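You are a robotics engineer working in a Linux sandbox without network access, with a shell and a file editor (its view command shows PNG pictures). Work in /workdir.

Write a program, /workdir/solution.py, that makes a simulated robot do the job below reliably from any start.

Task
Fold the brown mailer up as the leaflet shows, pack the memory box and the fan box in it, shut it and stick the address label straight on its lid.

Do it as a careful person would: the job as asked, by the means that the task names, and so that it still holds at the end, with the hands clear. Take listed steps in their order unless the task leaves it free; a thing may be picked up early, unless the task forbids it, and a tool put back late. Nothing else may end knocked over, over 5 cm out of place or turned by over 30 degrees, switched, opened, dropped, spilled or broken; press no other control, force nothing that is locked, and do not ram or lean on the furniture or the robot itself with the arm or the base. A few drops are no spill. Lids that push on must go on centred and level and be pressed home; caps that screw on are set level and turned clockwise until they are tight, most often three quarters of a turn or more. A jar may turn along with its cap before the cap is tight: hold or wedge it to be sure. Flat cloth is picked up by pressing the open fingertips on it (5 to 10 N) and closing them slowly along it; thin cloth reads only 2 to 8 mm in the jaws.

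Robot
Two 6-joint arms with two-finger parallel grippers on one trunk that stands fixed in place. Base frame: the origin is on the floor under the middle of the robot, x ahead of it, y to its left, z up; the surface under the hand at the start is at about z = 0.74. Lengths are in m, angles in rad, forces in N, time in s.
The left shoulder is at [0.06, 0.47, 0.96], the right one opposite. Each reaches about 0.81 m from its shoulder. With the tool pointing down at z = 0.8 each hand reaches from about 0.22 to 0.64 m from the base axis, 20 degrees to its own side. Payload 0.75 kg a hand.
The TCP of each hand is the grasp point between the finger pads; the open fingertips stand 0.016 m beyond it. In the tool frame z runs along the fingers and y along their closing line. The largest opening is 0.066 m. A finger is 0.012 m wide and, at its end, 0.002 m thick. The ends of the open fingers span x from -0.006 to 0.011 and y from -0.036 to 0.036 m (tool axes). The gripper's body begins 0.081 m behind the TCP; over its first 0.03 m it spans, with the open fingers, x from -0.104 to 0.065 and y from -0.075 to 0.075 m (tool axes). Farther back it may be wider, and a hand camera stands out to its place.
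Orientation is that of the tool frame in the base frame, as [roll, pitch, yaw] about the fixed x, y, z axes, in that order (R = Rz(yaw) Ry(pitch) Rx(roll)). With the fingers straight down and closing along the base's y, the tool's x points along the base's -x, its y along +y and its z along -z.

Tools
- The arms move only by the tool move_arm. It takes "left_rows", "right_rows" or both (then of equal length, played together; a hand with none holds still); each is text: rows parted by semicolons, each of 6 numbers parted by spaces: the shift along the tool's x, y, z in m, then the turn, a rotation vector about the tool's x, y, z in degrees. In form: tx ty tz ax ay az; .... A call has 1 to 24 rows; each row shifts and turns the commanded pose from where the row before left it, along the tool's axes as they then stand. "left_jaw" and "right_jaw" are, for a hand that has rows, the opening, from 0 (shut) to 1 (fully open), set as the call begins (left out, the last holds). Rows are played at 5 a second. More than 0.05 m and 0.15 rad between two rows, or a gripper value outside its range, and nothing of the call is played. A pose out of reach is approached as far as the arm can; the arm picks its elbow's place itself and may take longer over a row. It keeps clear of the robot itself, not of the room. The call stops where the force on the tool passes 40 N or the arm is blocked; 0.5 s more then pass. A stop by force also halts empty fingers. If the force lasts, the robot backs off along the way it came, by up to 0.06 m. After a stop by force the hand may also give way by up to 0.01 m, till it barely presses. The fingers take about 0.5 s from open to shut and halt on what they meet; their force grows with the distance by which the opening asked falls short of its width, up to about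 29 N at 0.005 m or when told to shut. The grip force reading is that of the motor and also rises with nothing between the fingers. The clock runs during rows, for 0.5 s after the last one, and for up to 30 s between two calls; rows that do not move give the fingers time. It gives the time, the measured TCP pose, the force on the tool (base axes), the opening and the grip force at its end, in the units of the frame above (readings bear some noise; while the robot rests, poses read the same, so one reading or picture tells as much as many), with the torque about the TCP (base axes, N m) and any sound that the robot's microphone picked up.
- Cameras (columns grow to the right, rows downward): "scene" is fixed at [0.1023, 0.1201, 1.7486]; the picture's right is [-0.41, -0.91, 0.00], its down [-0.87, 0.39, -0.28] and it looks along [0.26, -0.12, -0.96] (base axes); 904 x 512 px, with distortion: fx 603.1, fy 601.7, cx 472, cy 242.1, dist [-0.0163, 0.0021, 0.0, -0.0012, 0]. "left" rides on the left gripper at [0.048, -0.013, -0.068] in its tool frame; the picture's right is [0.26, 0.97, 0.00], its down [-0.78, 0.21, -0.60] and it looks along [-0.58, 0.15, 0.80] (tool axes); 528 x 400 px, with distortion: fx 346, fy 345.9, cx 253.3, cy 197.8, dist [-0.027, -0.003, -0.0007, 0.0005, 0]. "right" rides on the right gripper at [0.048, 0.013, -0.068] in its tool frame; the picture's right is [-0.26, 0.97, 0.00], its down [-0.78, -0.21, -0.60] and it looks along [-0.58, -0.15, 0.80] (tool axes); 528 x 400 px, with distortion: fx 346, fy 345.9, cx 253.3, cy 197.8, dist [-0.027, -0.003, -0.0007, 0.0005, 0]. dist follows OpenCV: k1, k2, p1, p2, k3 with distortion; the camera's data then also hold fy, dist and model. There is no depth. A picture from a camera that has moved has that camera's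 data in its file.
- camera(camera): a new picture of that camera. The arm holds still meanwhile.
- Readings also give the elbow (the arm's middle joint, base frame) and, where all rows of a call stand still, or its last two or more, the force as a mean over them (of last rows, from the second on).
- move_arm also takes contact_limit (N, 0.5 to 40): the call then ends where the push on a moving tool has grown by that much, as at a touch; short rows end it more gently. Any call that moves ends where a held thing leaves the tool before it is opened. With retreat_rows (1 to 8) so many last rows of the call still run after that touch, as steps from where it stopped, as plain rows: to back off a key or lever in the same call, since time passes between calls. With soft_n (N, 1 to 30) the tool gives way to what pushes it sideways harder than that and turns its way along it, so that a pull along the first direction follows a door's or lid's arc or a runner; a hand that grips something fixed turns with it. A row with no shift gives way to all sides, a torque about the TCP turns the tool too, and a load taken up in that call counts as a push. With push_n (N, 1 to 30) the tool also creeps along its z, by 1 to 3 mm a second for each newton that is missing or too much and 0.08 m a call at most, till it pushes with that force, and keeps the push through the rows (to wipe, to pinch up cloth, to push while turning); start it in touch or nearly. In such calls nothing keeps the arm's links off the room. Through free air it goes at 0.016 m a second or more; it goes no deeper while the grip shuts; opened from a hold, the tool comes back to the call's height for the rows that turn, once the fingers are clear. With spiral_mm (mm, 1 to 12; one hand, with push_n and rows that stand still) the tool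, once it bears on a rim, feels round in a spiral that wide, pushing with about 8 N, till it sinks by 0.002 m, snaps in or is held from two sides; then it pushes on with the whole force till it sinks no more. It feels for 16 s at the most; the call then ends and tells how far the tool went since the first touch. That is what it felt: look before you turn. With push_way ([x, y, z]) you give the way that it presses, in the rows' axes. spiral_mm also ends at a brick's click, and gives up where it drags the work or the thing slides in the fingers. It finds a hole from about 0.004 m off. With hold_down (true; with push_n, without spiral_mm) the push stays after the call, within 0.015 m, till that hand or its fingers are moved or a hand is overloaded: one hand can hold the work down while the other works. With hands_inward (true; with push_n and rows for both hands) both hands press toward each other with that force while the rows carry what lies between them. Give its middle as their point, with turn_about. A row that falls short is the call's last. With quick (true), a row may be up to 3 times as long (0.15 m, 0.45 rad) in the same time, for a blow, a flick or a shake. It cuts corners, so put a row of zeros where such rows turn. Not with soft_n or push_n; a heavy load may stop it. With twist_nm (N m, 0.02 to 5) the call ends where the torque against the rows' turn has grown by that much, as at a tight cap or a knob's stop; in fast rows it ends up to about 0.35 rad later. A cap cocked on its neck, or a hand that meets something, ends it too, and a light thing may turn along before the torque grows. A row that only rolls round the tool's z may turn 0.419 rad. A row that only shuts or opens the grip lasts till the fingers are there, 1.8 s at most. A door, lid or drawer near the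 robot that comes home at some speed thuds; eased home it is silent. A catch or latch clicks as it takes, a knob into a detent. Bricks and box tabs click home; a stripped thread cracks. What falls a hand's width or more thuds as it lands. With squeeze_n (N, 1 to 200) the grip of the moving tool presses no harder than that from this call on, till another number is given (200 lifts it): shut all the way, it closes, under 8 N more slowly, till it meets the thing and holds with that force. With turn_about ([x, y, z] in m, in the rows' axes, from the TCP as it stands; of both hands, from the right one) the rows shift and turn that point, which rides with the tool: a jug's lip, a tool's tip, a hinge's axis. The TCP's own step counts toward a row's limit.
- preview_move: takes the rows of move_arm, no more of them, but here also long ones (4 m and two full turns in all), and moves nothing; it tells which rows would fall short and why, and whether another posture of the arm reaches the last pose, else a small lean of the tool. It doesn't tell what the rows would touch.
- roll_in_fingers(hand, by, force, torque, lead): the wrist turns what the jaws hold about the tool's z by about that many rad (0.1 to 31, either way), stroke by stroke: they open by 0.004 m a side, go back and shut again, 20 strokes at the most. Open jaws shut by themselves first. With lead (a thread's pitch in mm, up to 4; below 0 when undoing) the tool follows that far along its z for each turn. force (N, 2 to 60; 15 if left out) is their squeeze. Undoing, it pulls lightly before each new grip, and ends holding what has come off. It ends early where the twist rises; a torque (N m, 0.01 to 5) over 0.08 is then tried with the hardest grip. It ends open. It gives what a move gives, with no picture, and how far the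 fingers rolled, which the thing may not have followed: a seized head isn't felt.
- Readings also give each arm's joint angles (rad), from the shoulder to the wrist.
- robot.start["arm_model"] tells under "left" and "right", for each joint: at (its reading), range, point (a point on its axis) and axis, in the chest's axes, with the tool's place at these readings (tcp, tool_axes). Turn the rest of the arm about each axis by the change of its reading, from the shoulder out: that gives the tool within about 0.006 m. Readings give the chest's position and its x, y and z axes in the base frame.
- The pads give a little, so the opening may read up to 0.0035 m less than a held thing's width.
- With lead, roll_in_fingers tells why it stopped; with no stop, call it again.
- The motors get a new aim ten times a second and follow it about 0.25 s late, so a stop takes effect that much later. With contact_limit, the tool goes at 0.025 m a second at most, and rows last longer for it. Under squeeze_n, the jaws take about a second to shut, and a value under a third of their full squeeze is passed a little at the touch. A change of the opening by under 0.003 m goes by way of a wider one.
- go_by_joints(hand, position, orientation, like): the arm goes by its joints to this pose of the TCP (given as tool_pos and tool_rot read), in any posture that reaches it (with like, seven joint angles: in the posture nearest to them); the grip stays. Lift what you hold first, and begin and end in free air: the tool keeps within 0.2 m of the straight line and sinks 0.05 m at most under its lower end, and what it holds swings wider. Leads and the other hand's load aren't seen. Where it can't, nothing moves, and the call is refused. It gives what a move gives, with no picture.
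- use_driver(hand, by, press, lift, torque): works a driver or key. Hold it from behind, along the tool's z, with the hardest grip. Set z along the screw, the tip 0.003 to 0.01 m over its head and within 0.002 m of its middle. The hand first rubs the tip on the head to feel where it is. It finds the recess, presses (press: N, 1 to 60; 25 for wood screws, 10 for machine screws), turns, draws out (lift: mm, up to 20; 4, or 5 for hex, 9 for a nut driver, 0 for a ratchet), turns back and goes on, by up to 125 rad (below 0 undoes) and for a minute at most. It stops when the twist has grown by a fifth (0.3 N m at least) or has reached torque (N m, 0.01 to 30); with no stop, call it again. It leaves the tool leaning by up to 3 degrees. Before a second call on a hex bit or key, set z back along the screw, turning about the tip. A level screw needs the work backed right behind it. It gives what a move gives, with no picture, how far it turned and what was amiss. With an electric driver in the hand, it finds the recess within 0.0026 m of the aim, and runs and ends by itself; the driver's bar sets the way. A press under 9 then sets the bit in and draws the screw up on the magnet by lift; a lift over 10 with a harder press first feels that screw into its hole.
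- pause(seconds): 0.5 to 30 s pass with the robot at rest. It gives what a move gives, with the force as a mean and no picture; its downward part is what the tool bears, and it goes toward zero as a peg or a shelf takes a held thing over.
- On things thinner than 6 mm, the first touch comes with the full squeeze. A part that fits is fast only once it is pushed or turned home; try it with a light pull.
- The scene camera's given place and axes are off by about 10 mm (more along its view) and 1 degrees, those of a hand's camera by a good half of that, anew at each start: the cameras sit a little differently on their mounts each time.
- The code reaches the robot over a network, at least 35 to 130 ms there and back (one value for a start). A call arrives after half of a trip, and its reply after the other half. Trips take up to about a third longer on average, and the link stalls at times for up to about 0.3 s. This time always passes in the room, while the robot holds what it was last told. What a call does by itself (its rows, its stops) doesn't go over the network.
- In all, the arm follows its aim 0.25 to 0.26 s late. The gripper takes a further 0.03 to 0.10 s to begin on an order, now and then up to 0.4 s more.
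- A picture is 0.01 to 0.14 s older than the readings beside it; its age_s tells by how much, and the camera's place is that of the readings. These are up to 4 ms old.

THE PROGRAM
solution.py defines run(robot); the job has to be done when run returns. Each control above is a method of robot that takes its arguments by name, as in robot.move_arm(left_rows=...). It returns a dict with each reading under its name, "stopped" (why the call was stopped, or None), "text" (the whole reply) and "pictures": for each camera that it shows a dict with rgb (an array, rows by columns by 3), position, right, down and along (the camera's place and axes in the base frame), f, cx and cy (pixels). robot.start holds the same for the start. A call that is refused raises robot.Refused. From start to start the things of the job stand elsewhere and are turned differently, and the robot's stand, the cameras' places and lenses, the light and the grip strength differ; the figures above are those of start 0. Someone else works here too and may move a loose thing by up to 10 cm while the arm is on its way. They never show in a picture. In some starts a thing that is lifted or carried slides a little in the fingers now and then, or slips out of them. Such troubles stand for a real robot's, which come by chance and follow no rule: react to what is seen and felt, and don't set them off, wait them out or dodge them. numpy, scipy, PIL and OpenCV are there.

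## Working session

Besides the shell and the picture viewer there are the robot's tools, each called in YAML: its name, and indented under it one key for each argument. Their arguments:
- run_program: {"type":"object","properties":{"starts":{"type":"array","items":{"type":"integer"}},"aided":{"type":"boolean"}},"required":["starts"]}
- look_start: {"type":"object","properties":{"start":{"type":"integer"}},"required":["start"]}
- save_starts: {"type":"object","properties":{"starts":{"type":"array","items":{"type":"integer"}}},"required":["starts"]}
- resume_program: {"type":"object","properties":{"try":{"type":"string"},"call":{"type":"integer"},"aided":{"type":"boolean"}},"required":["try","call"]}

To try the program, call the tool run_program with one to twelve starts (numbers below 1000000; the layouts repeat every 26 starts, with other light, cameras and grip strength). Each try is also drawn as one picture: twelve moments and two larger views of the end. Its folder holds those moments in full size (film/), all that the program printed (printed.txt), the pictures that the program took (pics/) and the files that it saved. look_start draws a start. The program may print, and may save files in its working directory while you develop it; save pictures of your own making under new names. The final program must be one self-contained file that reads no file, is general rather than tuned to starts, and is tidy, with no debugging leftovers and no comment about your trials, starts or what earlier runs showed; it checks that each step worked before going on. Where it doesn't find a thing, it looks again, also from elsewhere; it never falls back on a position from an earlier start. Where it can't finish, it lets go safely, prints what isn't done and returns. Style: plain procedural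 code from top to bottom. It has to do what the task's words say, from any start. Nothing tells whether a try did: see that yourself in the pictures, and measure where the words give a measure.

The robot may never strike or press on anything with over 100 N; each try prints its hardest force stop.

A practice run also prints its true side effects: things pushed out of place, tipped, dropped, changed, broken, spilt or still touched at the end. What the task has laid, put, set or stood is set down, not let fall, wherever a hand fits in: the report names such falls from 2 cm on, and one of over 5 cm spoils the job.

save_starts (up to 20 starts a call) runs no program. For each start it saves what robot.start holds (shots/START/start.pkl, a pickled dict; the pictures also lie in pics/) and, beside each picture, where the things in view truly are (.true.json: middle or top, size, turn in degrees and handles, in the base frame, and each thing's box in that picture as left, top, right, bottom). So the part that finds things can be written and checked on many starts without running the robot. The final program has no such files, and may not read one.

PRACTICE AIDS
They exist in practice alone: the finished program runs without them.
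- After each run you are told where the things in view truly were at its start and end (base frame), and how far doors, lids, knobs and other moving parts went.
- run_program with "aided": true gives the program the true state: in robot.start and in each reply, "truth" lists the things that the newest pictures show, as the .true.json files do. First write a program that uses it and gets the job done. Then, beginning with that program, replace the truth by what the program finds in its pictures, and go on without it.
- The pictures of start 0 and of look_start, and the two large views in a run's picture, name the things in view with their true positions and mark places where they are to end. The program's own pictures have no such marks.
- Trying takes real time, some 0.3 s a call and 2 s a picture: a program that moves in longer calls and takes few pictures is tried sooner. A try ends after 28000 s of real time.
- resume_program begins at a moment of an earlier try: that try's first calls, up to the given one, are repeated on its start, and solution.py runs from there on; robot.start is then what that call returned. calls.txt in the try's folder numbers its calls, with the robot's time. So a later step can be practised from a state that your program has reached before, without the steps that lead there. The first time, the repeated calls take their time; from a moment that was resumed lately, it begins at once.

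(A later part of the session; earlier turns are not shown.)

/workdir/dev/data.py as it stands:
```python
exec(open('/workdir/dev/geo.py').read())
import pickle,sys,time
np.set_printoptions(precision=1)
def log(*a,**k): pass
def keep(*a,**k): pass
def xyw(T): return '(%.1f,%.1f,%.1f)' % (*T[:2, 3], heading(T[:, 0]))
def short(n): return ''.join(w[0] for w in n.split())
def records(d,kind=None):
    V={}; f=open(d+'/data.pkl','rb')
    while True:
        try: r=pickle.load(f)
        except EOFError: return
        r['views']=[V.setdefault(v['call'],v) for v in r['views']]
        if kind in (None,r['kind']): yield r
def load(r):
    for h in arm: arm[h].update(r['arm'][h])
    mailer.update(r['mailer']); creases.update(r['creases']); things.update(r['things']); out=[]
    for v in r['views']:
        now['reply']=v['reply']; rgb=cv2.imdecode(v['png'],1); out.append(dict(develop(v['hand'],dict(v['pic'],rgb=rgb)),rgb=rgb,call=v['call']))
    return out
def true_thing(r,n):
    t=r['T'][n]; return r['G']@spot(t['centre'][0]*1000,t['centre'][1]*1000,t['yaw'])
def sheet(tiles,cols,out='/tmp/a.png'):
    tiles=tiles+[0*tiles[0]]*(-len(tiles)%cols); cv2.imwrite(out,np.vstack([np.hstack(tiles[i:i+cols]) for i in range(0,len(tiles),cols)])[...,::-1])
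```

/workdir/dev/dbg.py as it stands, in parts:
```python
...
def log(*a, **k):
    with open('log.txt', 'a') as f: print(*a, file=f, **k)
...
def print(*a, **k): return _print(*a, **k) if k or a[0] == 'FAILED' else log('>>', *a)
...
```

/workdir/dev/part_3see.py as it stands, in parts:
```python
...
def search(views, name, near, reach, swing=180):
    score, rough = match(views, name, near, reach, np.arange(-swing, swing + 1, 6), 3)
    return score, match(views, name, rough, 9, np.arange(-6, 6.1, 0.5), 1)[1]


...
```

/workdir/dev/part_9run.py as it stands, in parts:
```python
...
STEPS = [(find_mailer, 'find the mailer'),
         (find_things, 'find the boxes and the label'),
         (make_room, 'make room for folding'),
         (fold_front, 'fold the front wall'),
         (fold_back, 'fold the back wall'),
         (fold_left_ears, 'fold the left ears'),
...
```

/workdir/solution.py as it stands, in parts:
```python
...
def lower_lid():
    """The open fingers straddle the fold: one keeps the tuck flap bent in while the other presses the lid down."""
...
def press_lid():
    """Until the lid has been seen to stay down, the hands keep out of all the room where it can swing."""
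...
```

View /workdir/runs/085_start231/film.png

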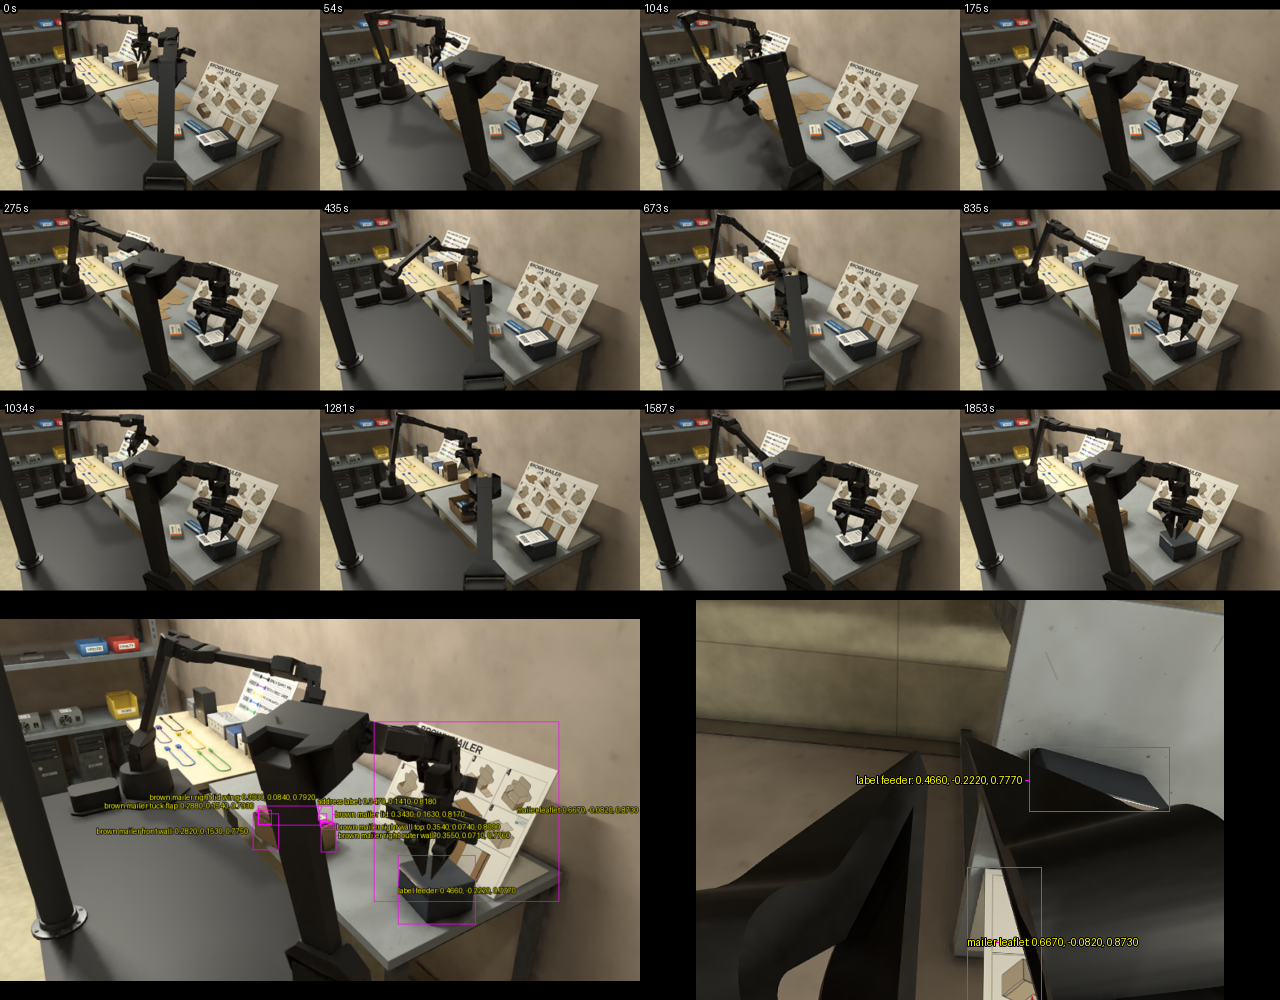

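```bash
cd /workdir; cat > dev/lid.py <<'E'
import sys,glob,re
for d in sorted(sum((glob.glob('/workdir/runs/%s_*/log.txt'%a) for a in sys.argv[1:]),[])):
    t=open(d).read()
    if 'MARK pack' not in t: continue
    t=t.split('MARK pack')[1].split('MARK shut')[0]
    st={}; out=[]
    for l in t.splitlines():
        if 'look' in l:
            for k,v in re.findall(r' (\w+)=-?\d+/(-?\d+)',l): st[k]=v
            if out and out[-1].startswith('down'): out.append('=>l%s t%s'%(st.get('l'),st.get('t')))
            continue
        for k,v in re.findall(r' (\w+)=(-?\d+)',l): st[k]=v
        if '!!' in l: out.append('!')
        m=re.search(r'held r\((\d+),(-?\d+),(\d+)',l)
        if m and int(m[1])>85: out.append('R%s rw%s lw%s b%s t%s'%(m[1],st.get('rw'),st.get('lw'),st.get('b'),st.get('t')))
        m=re.search(r'#\d+ (\((\d+),\d+,\d+\)|down) l\(.*?\)e\((.*?)\)',l)
        if m and m[2] not in ('10','16'):
            M=re.search(r'M\((-?\d+),(-?\d+),(-?\d+)',l)
            out.append('%s:%s/%s(%s)%s'%(m[2] or 'down',st.get('l'),st.get('t'),m[3].split(',',1)[1],'M'+M[2] if M else ''))
    print(d.split('/')[3].replace('_start',' '),' '.join(out).replace('! !','!!').replace('! !','!!'))
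E
python3 dev/lid.py 076 078 085 | cut -c1-210
```

```text
076 158 R90 rwNone lw94 bNone t55 28:26/102(-1,4) 45:42/115(-1,6) ! 55:50/119(9,8) !! 65:61/119(8,7)M-2 ! down:87/92(2,3) =>l89 t90
076 168 R91 rwNone lw90 bNone t57 28:30/102(1,3) 45:40/121(3,4) 55:48/121(2,4) ! 65:61/116(6,6) ! down:87/92(2,2) =>l89 t92
076 179 R89 rw90 lw95 bNone t57 28:30/101(1,4) 45:46/114(3,5) 55:54/114(2,3) 65:64/114(2,2) ! down:92/87(2,-0) =>l93 t87
076 181 R88 rwNone lw96 bNone t58 28:27/107(2,2) 45:45/116(6,4) ! 55:54/116(7,5) ! 65:62/116(6,4) ! down:88/91(3,3) =>l90 t89
076 183 R89 rwNone lw96 bNone t57 28:31/100(1,5) 45:47/113(2,5) 55:55/113(0,3) 65:65/113(1,0) ! down:92/87(2,-1) =>l94 t86
076 185 R88 rwNone lw95 bNone t58 28:31/102(3,4) 45:46/113(4,6) 55:55/113(3,3) 65:66/113(3,2) ! down:94/85(2,-1) =>l95 t84
076 186 R90 rwNone lw95 bNone t55 28:23/108(-0,2) 45:40/117(1,4) 55:50/117(0,2) 65:61/117(0,1) ! down:90/89(2,-1) =>l91 t88
076 187 R89 rwNone lw95 bNone t58 28:29/104(2,3) 45:47/111(0,3) 55:55/111(0,2) 65:66/111(0,0) down:95/84(1,-3) =>l95 t84
076 188 R87 rwNone lw96 bNone t55 28:30/98(-1,5) 45:47/110(-4,3) ! 55:54/114(1,4)M2 65:67/105(4,6)M2 down:93/86(3,-1)M2 =>l94 t86
076 189 R89 rwNone lw94 bNone t58 28:29/100(3,5) 45:44/111(6,8) 55:56/111(4,5) 65:65/111(5,2) ! down:90/89(2,2) =>l91 t88
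076 190 R90 rwNone lw96 bNone t56 28:31/99(2,4) 45:46/111(3,4) 55:56/111(1,2) 65:66/108(0,0) ! down:90/89(2,2) =>l92 t87
076 195 R91 rwNone lw97 bNone t56 28:32/101(1,3) 45:47/110(-1,4) 55:57/110(-2,3) ! 65:67/102(6,5)M8 down:92/87(4,-0)M8 =>l93 t86
078 197 R89 rwNone lw96 bNone t58 28:31/101(1,4) ! 45:39/115(4,7) ! 55:52/115(5,8)M3 ! 65:66/104(8,6)M5 ! down:93/87(1,-2)M5 =>l92 t87
078 202 R89 rwNone lw96 bNone t55 28:33/102(2,3) 45:46/112(4,5) 55:56/112(2,4) 65:66/112(2,1) ! down:94/85(2,-1) =>l94 t85
078 209 R88 rwNone lw94 bNone t58 28:32/100(2,3) 45:47/110(3,7) 55:56/110(1,2) 65:66/110(2,1) down:95/84(2,-3) =>l95 t84
078 213 R91 rwNone lw96 bNone t58 28:26/104(1,2) 45:40/113(1,3) 55:50/113(1,2) 65:62/113(1,0) down:91/88(1,-2) =>l91 t88
078 218 R109 rwNone lw96 bNone t58 R89 rwNone lw96 bNone t58 28:31/100(1,3) 45:46/110(0,4) 55:55/110(1,2) 65:66/110(1,1) !
078 219 R89 rwNone lw92 bNone t57 28:31/99(0,3) 45:45/112(1,5) 55:56/112(-0,3) 65:64/112(1,3) down:94/85(-1,-2) =>l94 t85
078 220 R89 rwNone lw91 bNone t55 28:30/99(-0,5) 45:46/111(-1,5) 55:57/111(-1,4) 65:66/111(-1,3) down:94/85(-1,-2) =>l94 t85
078 221 R90 rwNone lw95 bNone t56 28:31/99(2,5) 45:47/111(3,7) 55:56/111(1,4) 65:66/111(2,1) down:95/84(1,-2) =>l95 t84
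078 223 R89 rwNone lw91 bNone t59 28:26/108(5,3) 45:44/115(7,5) 55:54/115(7,4) ! 65:62/115(7,6) ! down:88/92(3,2) =>l91 t89
078 228 R89 rwNone lw96 bNone t57 28:34/99(2,3) 45:47/110(1,5) 55:55/113(2,5) 65:66/113(1,0) down:94/85(-0,-2) =>l94 t85
085 168 R88 rwNone lw95 bNone t57 28:29/102(3,6) 45:37/118(5,9) ! 55:48/118(8,9)M-3 !! 65:58/118(8,6)M-5 ! down:87/91(3,3)M-4 =>l89 t90
085 181 R88 rwNone lw93 bNone t58 28:28/107(4,1) 45:46/113(6,4) ! 55:55/113(6,5) !! 65:65/113(6,3) ! down:90/89(2,2) =>l91 t88
085 197 R88 rwNone lw95 bNone t57 28:32/100(1,3) 45:46/111(2,4) 55:55/111(1,2) 65:66/111(2,1) down:95/85(2,-3) =>l94 t85
085 202 R89 rwNone lw94 bNone t58 28:33/100(1,3) 45:47/112(3,4) 55:56/112(2,5) 65:66/112(1,2) ! down:93/86(0,0) =>l94 t85
085 205 R90 rwNone lw95 bNone t57 28:30/100(1,5) 45:46/112(0,5) ! 55:56/112(6,8) 65:67/102(5,5)M7 ! down:93/87(1,-1)M7 =>l93 t86
085 210 R91 rwNone lw95 bNone t58 28:23/104(3,7) 45:40/115(5,9) 55:50/115(7,9) ! 65:62/115(8,7) ! down:91/89(-0,-1) =>l91 t88
085 213 R89 rwNone lw93 bNone t54 28:32/99(1,3) 45:45/110(1,5) 55:58/110(1,4) 65:66/110(1,0) down:95/85(2,-3) =>l94 t85
085 218 R90 rwNone lw95 bNone t58 28:34/101(3,2) 45:43/113(4,3) 55:52/120(3,2) 65:60/120(5,2) ! down:88/91(1,2) =>l90 t89
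085 219 R91 rwNone lw94 bNone t57 28:30/99(1,4) 45:45/113(3,6) 55:54/113(1,4) 65:63/113(2,1) down:93/86(0,-3) =>l93 t86
085 221 R92 rwNone lw94 bNone t55 28:29/102(1,5) 45:44/114(3,8) 55:54/114(2,7) ! 65:68/104(5,2)M4 ! down:92/88(2,-1)M5 =>l92 t87
085 228 R90 rwNone lw94 bNone t54 28:27/101(1,6) 45:38/117(3,6) ! 55:49/117(8,8) ! 65:60/117(8,8)M-1 ! down:91/89(-1,-1)M-1 =>l91 t88
085 231 R91 rwNone lw91 bNone t58 28:27/102(1,4) ! 45:33/127(4,7)M-9 55:29/127(11,14)M-24 !!! 65:29/110(16,15)M-36 ! down:-15/104(18,16)M-60 =>l1 t73 R90 rw95 lw91 b91 t81 28:20/110(3,3) 45:38/118(4,6) 55:50/12
```

```bash
cd /workdir; sed -n 235,336p dev/core.py; sed -n 650,662p runs/085_start231/calls.txt
```

```text
def width(hand):
    return now['reply'][hand + '_width'] * 1000


def lag(q, way):
    """How far the joints stay behind their command, from friction and from the arm's weight."""
    s, c = np.sin([q[1] + q[2], q[3], q[4]]), np.cos([q[1] + q[2], q[3], q[4]])
    elbow = 3.09 * s[0] + 0.54 * (s[0] * c[2] + c[0] * c[1] * s[2])
    shoulder = 5.82 * np.sin(q[1] + BEND) + elbow
    stick = np.array([4.6, 2.6 + 1.65 * abs(shoulder), 3 * elbow, 3.5, 3, 6.7])
    sag = np.array([0, 2.4 * shoulder + 2, 4.3 * elbow, -8.6 * s.prod(), -2, 0])
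    return (stick * way - sag) / 1000


def give(hand, q, push):
    """How far the joints yield when the fingertips push with this force."""
    tips = np.array([(forward(hand, q + dq) @ TIP)[:3, 3] for dq in np.r_[np.eye(6), np.zeros((1, 6))] * 1e-3])
    return (tips[:6] - tips[6]) @ push / STIFFNESS


def take_over(hand):
    q = read_joints(hand)
    arm[hand].update(command=q, q=np.clip(q, LOW + 0.02, HIGH - 0.02), way=np.zeros(6), press=0 * UP, exact=False)


def begin(robot):
    now.update(robot=robot, reply=robot.start, clicks=0)
    for hand in arm:
        arm[hand].update(errors=np.zeros(17), load=np.zeros((0, 3)),
                         mount=inv(read_pose(hand)) @ stated_pose(robot.start['pictures'][hand]))
        take_over(hand)


def commands_for(hand, joints, press):
    a = arm[hand]
    commands = [a['command']]
    for q, push in zip(joints, np.linspace(a['press'], press, len(joints) + 1)[1:]):
        change = q - a['q'] + give(hand, q, push - a['press'])
        a.update(way=np.clip(a['way'] + 300 * change, -1, 1), q=q, press=push)
        commands.append(np.clip(q + lag(q, a['way']) + give(hand, q, push), LOW - 0.015, HIGH + 0.015))
    a['command'] = commands[-1]
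    return commands


def rows_through(hand, commands):
    poses = [forward(hand, q) for q in commands]
    steps = [inv(A) @ B for A, B in zip(poses, poses[1:])]
    return [np.r_[step[:3, 3] / 1000, np.degrees(spin_of(step))] for step in steps]


def rows_needed(hand, first, last):
    count = int(np.abs(last - first).max() / 0.2) + 1
    while any(np.linalg.norm(row[:3]) > 0.042 or np.linalg.norm(row[3:]) > 8.2
              for row in rows_through(hand, np.linspace(first, last, count + 1))):
        count += 1
    return count


def send(commands, jaws, options):
    """Plays joint commands as rows. A stop makes both arms forget their command, and with it their push."""
    steps = {hand: [path[0]] for hand, path in commands.items()}
    for i in range(min(map(len, commands.values())) - 1):
        count = max(rows_needed(hand, *path[i:i + 2]) for hand, path in commands.items())
        for hand, path in commands.items():
            steps[hand] += list(np.linspace(*path[i:i + 2], count + 1)[1:])
    total = min(map(len, steps.values()))
    for first in range(0, total - 1, 24):
        call = {hand + '_jaw': float(np.clip(gap / 66, 0, 1)) for hand, gap in jaws.items() if not first}
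        for hand in steps:
            rows = rows_through(hand, steps[hand][first:first + 25])
            call[hand + '_rows'] = ';'.join(' '.join('%.6f' % v for v in row) for row in rows)
        reply = now['reply'] = now['robot'].move_arm(**call, **options)
        now['clicks'] += str(reply.get('heard')).count('click')
        trouble = reply['stopped'] or next((key for key in reply if 'out of reach' in key), None)
        if trouble and 'held thing' in trouble:
            row = re.search(r'row (\d+)', trouble)
            done = min(first + (int(row[1]) if row else 24), total - 1)
            rest = {hand: steps.get(hand, [arm[hand]['command']] * total)[done:] for hand in arm}
            for hand in arm:
                rest[hand].insert(0, read_joints(hand) + lag(read_joints(hand), 0) / 3)
                arm[hand]['exact'] = False
            return send(rest, {}, {})
        if trouble:
            for hand in arm:
                take_over(hand)
            raise Failed(trouble)
    for hand in commands:
        a = arm[hand]
        if abs(read_joints(hand)[3] - a['q'][3]) > np.pi / 2:
            a.update({key: backward(hand, forward(hand, a[key]), read_joints(hand)) for key in ('q', 'command')})


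def play(joints, jaws=None, presses=None, **options):
    """Takes the arms through equally long lists of joint angles."""
    for hand, path in joints.items():
        if not allowed(path):
            raise Failed('the %s arm does not reach' % hand)
    send({hand: commands_for(hand, path, (presses or {}).get(hand, arm[hand]['press']))
          for hand, path in joints.items()}, jaws or {}, options)


650 1335.8 s move_arm
651 1337.6 s move_arm
652 1339.5 s move_arm
653 1341.9 s move_arm
654 1343.2 s move_arm
655 1344.0 s move_arm
656 1345.4 s move_arm
657 1347.0 s move_arm
658 1349.4 s move_arm
659 1350.7 s move_arm
660 1351.5 s move_arm
661 1352.4 s move_arm
662 1353.2 s move_arm
```

```bash
cd /workdir; cat dev/mk.py; python3 dev/mk.py 085_start231 pack 648; cat dev/part_9run.py; cat > dev/extra.py <<'E'
_tell = tell
def tell(tag='', hands=(L,)): _tell(tag, [L, R])
_send = send
def send(*a):
    _send(*a); tell('.')
def shut():
    tell('start')
    lower_lid()
    press_lid()
    tell('end')
STEPS[[s.__name__ for s, _ in STEPS].index('shut')] = (shut, '')
E
dev/b shut 085_start231:at648 && python3 -m py_compile solution.py && echo ok
```

```text
# mk.py rundir lastmark call : makes state_at<call>.pkl from the look that ended at that call
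import sys; sys.path.insert(0,'/workdir/dev')
from data import *
d='/workdir/runs/'+sys.argv[1]; c=int(sys.argv[3]); a,n,m,cr,th,ob=pickle.load(open(d+'/state_%s.pkl'%sys.argv[2],'rb'))
r=[r for r in records(d,'track') if r['calls']==c][0]
n.update(reply=r['views'][-1]['reply'],calls=c,T=r['T'],clock=float([l.split() for l in open(d+'/calls.txt') if l.split()[0]==str(c)][0][1]))
m['pose']=r['found'][1]; cr=dict(r['creases'],**{k:r['found'][2][k] for k in r['loose']})
pickle.dump((r['arm'],n,m,cr,r['things'],ob),open(d+'/state_at%d.pkl'%c,'wb')); print(n['clock'],n.get('holding'),{short(k):round(v) for k,v in cr.items()})
1331.3 None {'f': 86, 'b': 86, 'l': 0, 't': 58, 'lfe': 90, 'lbe': 90, 'lo': 90, 'lt': 93, 'li': 87, 'lw': 92, 'rfe': 90, 'rbe': 90, 'ro': 90, 'rt': 93, 'ri': 87, 'rw': 96}


# ---------------------------------------------------------------- the job

STEPS = [(find_mailer, 'find the mailer'),
         (find_things, 'find the boxes and the label'),
         (make_room, 'make room for folding'),
         (fold_front, 'fold the front wall'),
         (fold_back, 'fold the back wall'),
         (fold_left_ears, 'fold the left ears'),
         (fold_left_side, 'fold the left side'),
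         (fold_right_ears, 'fold the right ears'),
         (fold_right_side, 'fold the right side'),
         (fold_right_wing, 'fold the right wing'),
         (pack, 'pack the boxes'),
         (shut, 'shut the lid'),
         (push_to_labelling, 'bring the mailer to the label'),
         (stick_label, 'stick the label on'),
         (finish, 'make sure that the lid is down and the label straight')]


def run(robot):
    begin(robot)
    for done, (step, _) in enumerate(STEPS):
        now['tries'] = 12
        try:
            step()
        except (Failed, robot.Refused) as trouble:
            print('Stopped: %s. Not done: %s.' % (trouble, '; '.join(text for _, text in STEPS[done:])))
            for hand in arm:
                take_over(hand)
                back_off(hand)
            break
    for hand in arm:
        with suppress(Failed, robot.Refused):
            park(hand)
08:06:38
okruns/085_start231/state_at648.pkl clock 1331.3 ['647', '1331.2', 's']
```

```bash
cd /workdir; sed -i "s/    tell('start')/    tell('start'); now['holding'] = BY_RIGHT_WALL/" dev/extra.py; dev/b shut 085_start231:at648 && python3 -m py_compile solution.py && echo ok; cat dev/part_8label.py
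```

```text
08:06:43
ok


# ---------------------------------------------------------------- the label

LABEL_PLACE = shift(19.6, 0, 70)


def push_to_labelling():
    """Pushes the shut mailer into the right hand's reach. It runs a little ahead of the fingers and turns less."""
    place = off_edge(*LABELLING)
    fingers, last = tool((-101, -14, 25), 180, 25, 0), place @ spot(-9, 5, 3)
    while mailer['pose'][1, 3] > place[1, 3] + 20:
        with attempt('floor'):
            stand_back()
            travel(L, mailer['pose'] @ shift(-15, 0, 0) @ fingers, 66)
            move(L, *[T @ fingers for T in through([mailer['pose'], mailer['pose'], last], 6, 2)], step=6)
            move(L, behind(aim(L), 40))
            mailer['pose'] = place


def at_label_end(fingers, pitch, lift, gap):
    """The lower finger under the label's free end, which it has bent up by the angle lift."""
    end = things['feeder'] @ shift(5, -33 - 24 * cos(lift), 75 + 24 * sin(lift))
    return end @ turn((-1, 0, 0), pitch) @ shift(0, 11, gap / 2) @ fingers


def peeling(fingers, pitch, last):
    """The poses with which the hand gets under the label's end, bends it up, and draws the label off."""
    under = at_label_end(fingers, pitch, -5, 36)
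    ahead = make(-15 * things['feeder'][:3, 1]) @ under
    return ([above(ahead, 27), ahead, under],
            [at_label_end(fingers, pitch, lift, 36) for lift in np.linspace(5, pitch - 5, 7)],
            [things['feeder'] @ shift(5, v, 75) @ turn((-1, 0, 0), angle) @ shift(0, -46 - v, 1.5) @ fingers
             for angle, v in np.linspace((pitch, -33), (last, 62), 16)])


def over_lid(fingers, height):
    """The hand at this height over the lid, with the label's far end lying at the lid's back edge."""
    return (mailer['pose'] @ shift(21, 57 - np.sqrt(100 ** 2 - height ** 2), 70 + height)
            @ turn((-1, 0, 0), max(18, 26 - height / 5)) @ fingers)


def peel_label():
    """Peels the label off by its free end; tells how the fingers stand to it."""
    def margin(way):
        courses = through(sum(peeling(*way), []), 8, 3), [over_lid(way[0], height) for height in (50, 5)]
        return min(*[ease(R, poses, 36, ['feeder', 'other arm', *PANELS]) for poses in courses], 10)

    stances = [shift(0, 0, -1.5) @ bite(0, 0, toward, hand_up) for toward in (120, 133, 106, 94) for hand_up in (1, -1)]
    fingers, pitch, last = max(((stance, *angles) for angles in product((55, 60, 65), (36, 52))
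                                for stance in stances), key=margin)
    (over, ahead, under), lifting, drawing = peeling(fingers, pitch, last)
    log('peel', heading(fingers[:, 2]), pitch, last, margin((fingers, pitch, last)))
    travel(R, over, 36, through([over, ahead, under, *lifting, *drawing], 8, 3))
    move(R, ahead, step=6)
    settle(R, under, 1.5)
    move(R, *lifting)
    for gap in (26, 16, 7):
        move(R, at_label_end(fingers, pitch, pitch - 5, gap), step=3, jaw=gap)
    grip(R, 0)
    tell('label gripped', [R])
    move(R, *drawing, above(drawing[-1], 25), step=4)
    arm[R]['load'] = apply(inv(fingers), skin((-43, 33), (0, 100), (-25, 0)))
    return fingers


def dab(u, v, height=69):
    return mailer['pose'] @ LABEL_PLACE @ tool((u, v, height - 70), 180, 25, 0)


def press_shut():
    """Bears on the front of the lid for a while; tells whether it has gone all the way down."""
    travel(L, dab(-20, -42, 110), 0)
    move(L, dab(-20, -42, 66), step=4)
    bear(L, 8)
    wait(6)
    tell('shut', [L])
    down = where(L)[2, 3] < 75
    move(L, dab(-20, -42, 100), step=5, press=0 * UP)
    return down


def see_label(*poses):
    """Finds the label near one of these poses."""
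    for _ in range(3):
        view = view_of(L, apply(poses[0], solid(oblong(-60, 60, -80, 80), 0)), (220, 270), 12)
        score, seen = max((search([view], 'label', pose, 25, 24) for pose in poses), key=lambda found: found[0])
        seen_thing('label', score, seen, [view], poses[0])
        if score > LOOKS['label'][1]:
            return seen
    raise Failed('the label is not seen')


def lay_label(fingers):
    """Lowers the label onto the lid, far end first; the left hand holds it there while the right one lets go."""
    hover, place = above(over_lid(fingers, 50), 22), mailer['pose'] @ LABEL_PLACE
    travel(R, above(hover, 25))
    arm[R]['load'] = np.zeros((0, 3))
    settle(R, hover)
    seen = see_label(*[place @ shift(0, -30, 72) @ turn((-1, 0, 0), droop) @ shift(0, 42, 0)
                       for droop in (32, 26, 38, 20)])
    righting = level(place @ shift(0, 7, 0)) @ inv(level(seen)) @ make((where(R) - hover)[:3, 3] * (1, 1, 0))
    travel(L, behind(dab(0, 20), 90), 0)
    settle(R, righting @ above(hover, -10))
    righting = aim(R) @ inv(above(hover, -10))
    tell('hover', [R])
    move(R, *[righting @ over_lid(fingers, height) for height in (50, 40, 30, 20, 10, 5)], step=3)
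    tell('laid', [R])
    move(L, dab(0, 20, 80))
    move(L, dab(0, 20), step=4)
    bear(L, 6)
    grip(R, 14)
    move(R, make(-24 * mailer['pose'][:3, 1] + 3 * UP) @ aim(R), step=3)
    move(R, above(aim(R), 40))
    tell('let go', [L, R])
    move(L, dab(0, 20, 82), step=5, press=0 * UP)


def press_label():
    """Dabs the label down all over; rubbing would drag the mailer along."""
    for u, count in ((0, 8), (-26, 4), (26, 4)):
        for v in np.linspace(48, -46, count):
            move(L, dab(u, v, 80))
            move(L, *[dab(u, v)] * 3, step=5, press=-6 * UP)
            move(L, dab(u, v, 80), step=7, press=0 * UP)
        tell('dabbed', [L])


def stick_label():
    press_shut()
    stuck = False
    while not stuck:
        with attempt():
            if locate(R, 'feeder'):
                lay_label(peel_label())
                stuck = True
    park(R)
    press_label()


def finish():
    """Presses the lid home once more. The label then shows whether the lid lies level."""
    for _ in range(3):
        down = press_shut()
        look()
        seen = see_label(*[mailer['pose'] @ turn((-1, 0, 0), gape, (0, 56, 70)) @ LABEL_PLACE for gape in (0, 15, 30)])
        if askew(level(seen), mailer['pose']) > 6:
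            raise Failed('the label lies askew')
        if down and askew(seen, level(seen)) < 5:
            return
    raise Failed('the lid does not stay down')runs/085_start231/state_at648.pkl clock 1331.3 ['647', '1331.2', 's']
```

resume_program:
  try: "085_start231"
  call: 648
  aided: true

```text
start 231: the program ran to its end; ended at 1377 s after 27 calls; force stops 0; side effects: none; picture: runs/086_start231/film.png
truly, at the start (base frame, m): brown mailer middle [0.391, 0.336, 0.741], turned -102.0 degrees; memory box middle [0.496, -0.046, 0.748], turned -89.0 degrees; brown mailer inside top [0.394, 0.335, 0.743], turned -102.0 degrees; fan box middle [0.394, -0.017, 0.751], turned 61.0 degrees; address label middle [0.44, -0.218, 0.815], turned -100.0 degrees; brown mailer back wall middle [0.479, 0.318, 0.741], turned to -0.0 degrees (shut 90.0, open 0.0); brown mailer right outer wall middle [0.365, 0.211, 0.741], turned to -0.0 degrees (shut 90.0, open 0.0); brown mailer front wall middle [0.302, 0.354, 0.741], turned to 0.0 degrees (shut 90.0, open 0.0); brown mailer right back ear middle [0.455, 0.205, 0.741], turned to 0.0 degrees (shut 90.0, open 0.0); brown mailer right front ear middle [0.28, 0.241, 0.741], turned to -0.0 degrees (shut 90.0, open 0.0); brown mailer right wall top middle [0.357, 0.174, 0.741], turned to 0.0 degrees (shut 90.0, open 0.0); label feeder middle [0.465, -0.223, 0.777], turned -100.0 degrees; brown mailer left outer wall middle [0.416, 0.461, 0.741], turned to -0.0 degrees (shut 90.0, open 0.0); brown mailer right inner wall middle [0.35, 0.138, 0.741], turned to 0.0 degrees (shut 90.0, open 0.0); brown mailer left back ear middle [0.501, 0.431, 0.741], turned to 0.0 degrees (shut 90.0, open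 0.0); brown mailer lid middle [0.566, 0.3, 0.741], turned to -0.0 degrees (shut 90.0, open 0.0)
truly, at the end (base frame, m): brown mailer middle [0.376, 0.238, 0.741], turned -96.0 degrees; memory box middle [0.375, 0.238, 0.773], turned -95.0 degrees; brown mailer inside top [0.38, 0.237, 0.743], turned -96.0 degrees; fan box middle [0.379, 0.234, 0.754], turned 84.0 degrees; address label middle [0.44, -0.218, 0.815], turned -100.0 degrees; brown mailer right wall top middle [0.367, 0.148, 0.809], turned to 93.7 degrees (shut 90.0, open 0.0); brown mailer right lid wing middle [0.369, 0.158, 0.784], turned to 94.8 degrees (shut 90.0, open 0.0); brown mailer right outer wall middle [0.367, 0.145, 0.776], turned to 89.6 degrees (shut 90.0, open 0.0); brown mailer right inner wall middle [0.367, 0.152, 0.776], turned to 85.7 degrees (shut 90.0, open 0.0); brown mailer right front ear middle [0.333, 0.152, 0.776], turned to 89.5 degrees (shut 90.0, open 0.0); brown mailer right back ear middle [0.398, 0.145, 0.774], turned to 89.5 degrees (shut 90.0, open 0.0); brown mailer lid middle [0.376, 0.238, 0.809], turned to 89.6 degrees (shut 90.0, open 0.0); brown mailer tuck flap middle [0.322, 0.243, 0.778], turned to 89.8 degrees (shut 90.0, open 0.0); brown mailer front wall middle [0.317, 0.244, 0.775], turned to 85.7 degrees (shut 90.0, open 0.0); brown mailer back wall middle [0.432, 0.232, 0.776], turned to 91.1 degrees (shut 90.0, open 0.0); brown mailer left wall top middle [0.385, 0.328, 0.809], turned to 92.8 degrees (shut 90.0, open 0.0)
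truly, parts that move: brown mailer back wall turns from 90 (shut) to 0 (open) degrees: -0 at the start, -0.1 to 150.5 on the way, 91.1 at the end; brown mailer right outer wall turns from 90 (shut) to 0 (open) degrees: -0 at the start, -0.8 to 90.4 on the way, 89.6 at the end; brown mailer front wall turns from 90 (shut) to 0 (open) degrees: 0 at the start, 0 to 146.8 on the way, 85.7 at the end; brown mailer right back ear turns from 90 (shut) to 0 (open) degrees: 0 at the start, -23.6 to 146 on the way, 89.5 at the end; brown mailer right front ear turns from 90 (shut) to 0 (open) degrees: -0 at the start, -23.8 to 147 on the way, 89.5 at the end; brown mailer right wall top turns from 90 (shut) to 0 (open) degrees: 0 at the start, -0.5 to 99.3 on the way, 93.7 at the end; brown mailer left outer wall turns from 90 (shut) to 0 (open) degrees: -0 at the start, -0.6 to 90.4 on the way, 89.6 at the end; brown mailer right inner wall turns from 90 (shut) to 0 (open) degrees: 0 at the start, 0 to 112.4 on the way, 85.7 at the end
```

```bash
cd /workdir; cut -c1-200 $(ls -d runs/* | tail -1)/log.txt | head -70
```

```text
  #648 start l(-47,-44,253)e(0,0,-0)F(3,6,1)w66.2 r(92,-7,74)e(2,0,-3)F(-1,-0,19)w59.5 t=57 lw=91 rt=94 ri=85
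  #649 . l(-21,71,229)e(-1,1,0)F(-4,-9,-2)w50.1 r(92,-7,74)e(2,1,-4)F(2,-1,20)w60.1
  #650 . l(-20,34,180)e(0,2,2)F(3,9,0)w49.9 r(92,-7,74)e(2,1,-3)F(2,-1,22)w59.9 l=10 t=75
  #650 (10,75,33) l(-20,34,180)e(0,2,2)F(3,9,0)w49.9 r(92,-7,74)e(2,1,-3)F(2,-1,22)w59.9
  #651 . l(-20,21,164)e(0,3,3)F(3,9,2)w49.8 r(92,-7,74)e(2,1,-3)F(1,-0,20)w59.9 b=91 t=91
  #651 (16,92,36) l(-20,21,164)e(0,3,3)F(3,9,2)w49.8 r(92,-7,74)e(2,1,-3)F(1,-0,20)w59.9
  #652 . l(-20,2,142)e(0,1,4)F(2,6,3)w50.0 r(91,-7,74)e(2,1,-3)F(0,-1,21)w59.9 l=26 t=102
  #652 (28,104,42) l(-20,2,142)e(0,1,4)F(2,6,3)w50.0 r(91,-7,74)e(2,1,-3)F(0,-1,21)w59.9
  #653 . l(-18,-10,117)e(2,2,4)F(3,4,3)w50.0 r(92,-7,74)e(2,1,-3)F(2,-1,21)w59.9 l=39 t=114
  #654 . l(-18,-10,117)e(2,2,4)F(2,5,3)w50.0 r(92,-7,74)e(2,1,-3)F(1,-0,20)w59.9
  #655 . l(-18,-10,115)e(4,3,5)F(3,4,4)w50.3 r(92,-7,74)e(2,1,-3)F(2,-0,20)w59.9
  #656 . l(-18,-11,114)e(5,4,5)F(6,6,2)w50.4 r(92,-7,74)e(2,1,-3)F(2,-1,21)w59.9
  #656 (45,112,42) l(-18,-11,114)e(5,4,5)F(6,6,2)w50.4 r(92,-7,74)e(2,1,-3)F(2,-1,21)w59.9
  !! 657 {'stopped': 'stopped in row 4 (left hand): the held thing left the tool; the commanded pose is now the measured one'}
  #658 . l(-18,-13,105)e(2,4,5)F(3,3,1)w50.3 r(91,-7,74)e(2,1,-3)F(3,-1,17)w59.8 l=47 t=118
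  #658 . l(-18,-13,105)e(2,4,5)F(3,3,1)w50.3 r(91,-7,74)e(2,1,-3)F(3,-1,17)w59.8
  #659 . l(-18,-13,105)e(2,4,5)F(2,5,0)w50.3 r(91,-7,74)e(2,1,-3)F(3,-1,17)w59.8
  #660 . l(-18,-15,103)e(4,5,7)F(3,5,2)w50.5 r(91,-7,74)e(2,1,-3)F(4,-1,18)w59.8
  #661 . l(-18,-17,101)e(6,6,7)F(5,5,2)w50.5 r(91,-7,74)e(2,1,-3)F(2,-1,18)w59.8 l=51
  #661 (55,113,42) l(-18,-17,101)e(6,6,7)F(5,5,2)w50.5 r(91,-7,74)e(2,1,-3)F(2,-1,18)w59.8
  !! 662 {'stopped': 'stopped in row 4 (left hand): the held thing left the tool; the commanded pose is now the measured one'}
  #663 . l(-18,-19,93)e(2,6,6)F(-0,1,6)w50.1 r(104,-10,35)e(15,-3,-43)F(2,-1,3)w60.0 M(-3,4,1)t0 l=57
  #663 . l(-18,-19,93)e(2,6,6)F(-0,1,6)w50.1 r(104,-10,35)e(15,-3,-43)F(2,-1,3)w60.0 M(-3,4,1)t0
  #664 . l(-18,-19,93)e(2,5,6)F(-1,2,5)w50.1 r(104,-10,34)e(15,-3,-43)F(2,-0,2)w60.0 M(-3,4,1)t0
  #665 . l(-18,-23,90)e(4,6,7)F(1,2,4)w50.5 r(104,-10,34)e(15,-3,-44)F(2,-1,2)w60.0 M(-2,3,1)t0 l=60 t=112
  #666 . l(-19,-25,88)e(5,5,7)F(1,2,4)w50.5 r(104,-10,34)e(15,-3,-44)F(2,-1,3)w60.0 M(-2,3,1)t0 t=109
  #666 (65,109,42) l(-19,-25,88)e(5,5,7)F(1,2,4)w50.5 r(104,-10,34)e(15,-3,-44)F(2,-1,3)w60.0 M(-2,3,1)t0
  #667 . l(-20,-23,95)e(0,5,5)F(-3,-5,1)w49.6 r(104,-11,33)e(15,-3,-44)F(3,-1,2)w60.0 M(-2,6,-0)t0 t=103
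  #667 on lid l(-20,-23,95)e(0,5,5)F(-3,-5,1)w49.6 r(104,-11,33)e(15,-3,-44)F(3,-1,2)w60.0 M(-2,6,-0)t0
  #668 . l(-19,-30,81)e(1,4,6)F(-4,-5,4)w49.5 r(104,-11,33)e(15,-3,-45)F(3,-1,2)w60.0 M(-2,6,-0)t0 l=84 t=94
  #669 . l(-18,-29,76)e(2,5,2)F(2,1,3)w49.5 r(104,-11,32)e(15,-3,-45)F(2,-1,2)w60.0 M(-2,6,-0)t0 l=88 t=91
  #669 down l(-18,-29,76)e(2,5,2)F(2,1,3)w49.5 r(104,-11,32)e(15,-3,-45)F(2,-1,2)w60.0 M(-2,6,-0)t0
  #671 . l(-19,-30,75)e(1,5,0)F(0,0,3)w49.6 r(85,-7,99)e(-4,0,11)F(1,-1,-4)w60.0 M(-3,6,-0)t0
  #672 . l(-19,-30,75)e(1,4,0)F(-0,0,4)w49.6 r(113,-3,117)e(-5,4,12)F(-9,6,-5)w60.0 M(-3,6,-0)t0
  #673 . l(-19,-30,119)e(1,4,4)F(-1,-1,-5)w49.5 r(114,-3,117)e(-3,4,12)F(-9,4,-5)w60.0 M(-3,6,-0)t0
  #674 . l(-21,-31,215)e(-1,4,5)F(0,1,-4)w49.5 r(114,-3,117)e(-3,4,13)F(-9,4,-5)w60.0 M(-3,6,-0)t0
  #674 end l(-21,-31,215)e(-1,4,5)F(0,1,-4)w49.5 r(114,-3,117)e(-3,4,13)F(-9,4,-5)w60.0 M(-3,6,-0)t0
MARK shut 675 clock 1377 cpu 1 pics 78
```

```bash
cd /workdir; python3 - <<'E'
import glob,re
out=[]
for d in sorted(glob.glob('runs/0[678]*/log.txt')):
    t=open(d).read()
    if 'MARK pack' not in t: continue
    L=t.split('MARK pack')[1].split('MARK shut')[0].splitlines()
    for i,l in enumerate(L[:-2]):
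        m=re.search(r'held r\((\d+),(-?\d+),(\d+)\)e\((-?\d+)',l)
        k=re.search(r'moved \((.*?),.*?err \((.*?),',L[i+1])
        if m and k and any('(10,75' in x or '(16,92' in x for x in L[i+2:i+4]):
            out.append('%s:%s e%s est%.1f true%.1f%s'%(d[5:8]+'/'+d.split('start')[1][:-8],m[1],m[4],int(m[1])-float(k[1]),int(m[1])-float(k[1])+float(k[2]),' STICKS' if any('sticks' in x or 'passed' in x for x in L[i:i+12]) else ''))
for i in range(0,len(out),4): print(' | '.join(out[i:i+4]))
E
awk '/MARK pack/{p=1} p' runs/065_start52/log.txt | cut -c1-150 | sed -n 8,24p
```

```text
067/82:89 e-0 est86.3 true86.6 | 067/88:88 e-1 est87.0 true87.3 | 068/110:89 e1 est88.5 true88.6 | 068/112:91 e2 est89.8 true90.0
068/79:90 e1 est88.9 true89.4 | 068/85:90 e1 est90.6 true91.0 | 068/91:90 e0 est88.5 true89.0 | 068/92:90 e0 est88.6 true89.5
068/93:91 e1 est90.2 true91.1 | 068/96:90 e0 est87.7 true87.9 | 068/97:90 e0 est89.0 true89.0 | 071/133:89 e-1 est87.8 true87.4
071/134:89 e1 est86.4 true86.9 | 071/135:88 e0 est87.1 true86.7 | 071/138:90 e1 est89.1 true88.4 | 071/139:89 e0 est89.1 true89.5
071/147:91 e1 est88.8 true89.8 | 071/150:90 e0 est88.6 true88.2 | 071/153:92 e1 est92.2 true93.0 | 074/156:88 e-1 est88.0 true88.0
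074/165:91 e2 est91.3 true91.6 | 074/166:89 e-0 est88.8 true89.9 | 074/167:90 e1 est90.4 true89.8 | 074/168:90 e-0 est89.4 true89.3
074/177:88 e0 est88.1 true88.0 | 074/178:89 e-0 est88.5 true88.4 | 074/180:89 e1 est88.3 true88.5 | 076/158:90 e2 est90.3 true90.8
076/168:91 e1 est92.3 true91.7 | 076/179:89 e1 est88.2 true88.6 | 076/181:88 e-1 est87.8 true88.3 | 076/183:89 e0 est88.5 true88.2
076/185:88 e0 est87.6 true87.3 | 076/186:90 e2 est90.7 true90.8 | 076/187:89 e1 est88.2 true88.9 | 076/188:87 e0 est86.6 true85.9
076/189:89 e1 est89.0 true89.3 | 076/190:90 e1 est89.8 true89.7 | 076/195:91 e2 est91.4 true91.9 | 078/197:89 e1 est89.3 true88.5
078/202:89 e1 est89.0 true89.0 | 078/209:88 e-1 est87.8 true87.8 | 078/213:91 e2 est90.8 true90.3 | 078/218:89 e1 est89.0 true89.6 STICKS
078/219:89 e1 est88.2 true87.7 | 078/220:89 e0 est89.0 true88.7 | 078/221:90 e1 est89.5 true89.3 | 078/223:89 e1 est88.5 true89.4
078/228:89 e0 est87.1 true88.2 | 085/168:88 e0 est88.7 true88.2 | 085/181:88 e1 est87.0 true87.9 | 085/197:88 e0 est87.8 true87.4
085/202:89 e2 est88.7 true88.7 | 085/205:90 e1 est90.8 true91.6 | 085/210:91 e2 est90.6 true91.1 | 085/213:89 e2 est88.9 true88.9
085/218:90 e0 est89.5 true90.4 | 085/219:91 e2 est91.2 true90.7 | 085/221:92 e3 est92.2 true92.0 | 085/228:90 e1 est88.1 true88.8
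085/231:91 e2 est91.7 true91.9 | 085/231:90 e1 est90.1 true91.0
  #623 left wing l(-33,60,130)e(4,-1,2)F(0,-4,3)w20.1
#632 look 0.66 0.5s moved (0.3,-1.2,0.1) err (0.2,-0.5,-0.0)t0 l=3/-1 lw=99 
#639 look 0.77 2.7s moved (-0.1,-1.8,-0.0) err (-0.2,-1.1,-0.2)t0 f=90/86 l=3/-1 lw=96 
tuck ease 10 -45
  #644 tuck bent l(-55,32,176)e(1,-1,2)F(0,-3,6)w1.8 l=-1 t=100 lw=96
  !! 649 {'left hand out of reach, approached as far as the arm can': "row 10 (row 10: the arm can't take that pose from this posture; short by 0.018 
NOWAY left hand out of reach, approached as far as the arm can [  5. -13. 133. -43.  -0. -25.] [ 19. -17. 120.  18.  74. -35.] [{}, {}]
#655 look 0.71 0.4s moved (0.8,0.9,-0.3) err (-0.2,-1.4,0.5)t0 f=90/86 l=3/-2 t=55/58 
#661 look 0.76 2.4s moved (0.9,2.0,-0.3) err (-0.2,-0.2,0.5)t0 l=2/-2 t=57/58 
  #666 held r(88,-8,73)e(0,2,-2)F(-1,-2,21)w60.1 M(7,-0,2)t0 l=-4 t=58
#672 look 0.69 0.4s moved (7.2,-0.9,1.3) err (-0.1,-0.9,-0.3)t0 f=90/86 
#678 look 0.73 2.0s moved (7.1,3.2,1.6) err (-0.1,3.2,0.0)t0 l=0/-4 
  #680 (10, 75, 33) l(-20,34,180)e(-0,3,3)F(4,8,0)w49.7 M(0,-3,-0)t0 l=12 t=74
  #681 (16, 92, 36) l(-20,21,166)e(-0,3,5)F(3,8,2)w49.7 M(0,-3,-0)t0 l=15 t=90
  #682 (28, 104, 42) l(-21,11,151)e(-1,11,13)F(3,10,8)w50.8 M(0,-3,-0)t0 t=107
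  #687 (45, 112, 42) l(-22,10,133)e(-0,34,31)F(2,21,20)w52.4 M(-1,-5,1)t1 t=126
  #692 (55, 113, 42) l(-22,5,119)e(-1,34,31)F(-2,18,23)w53.1 M(-2,-11,3)t3 t=110
```

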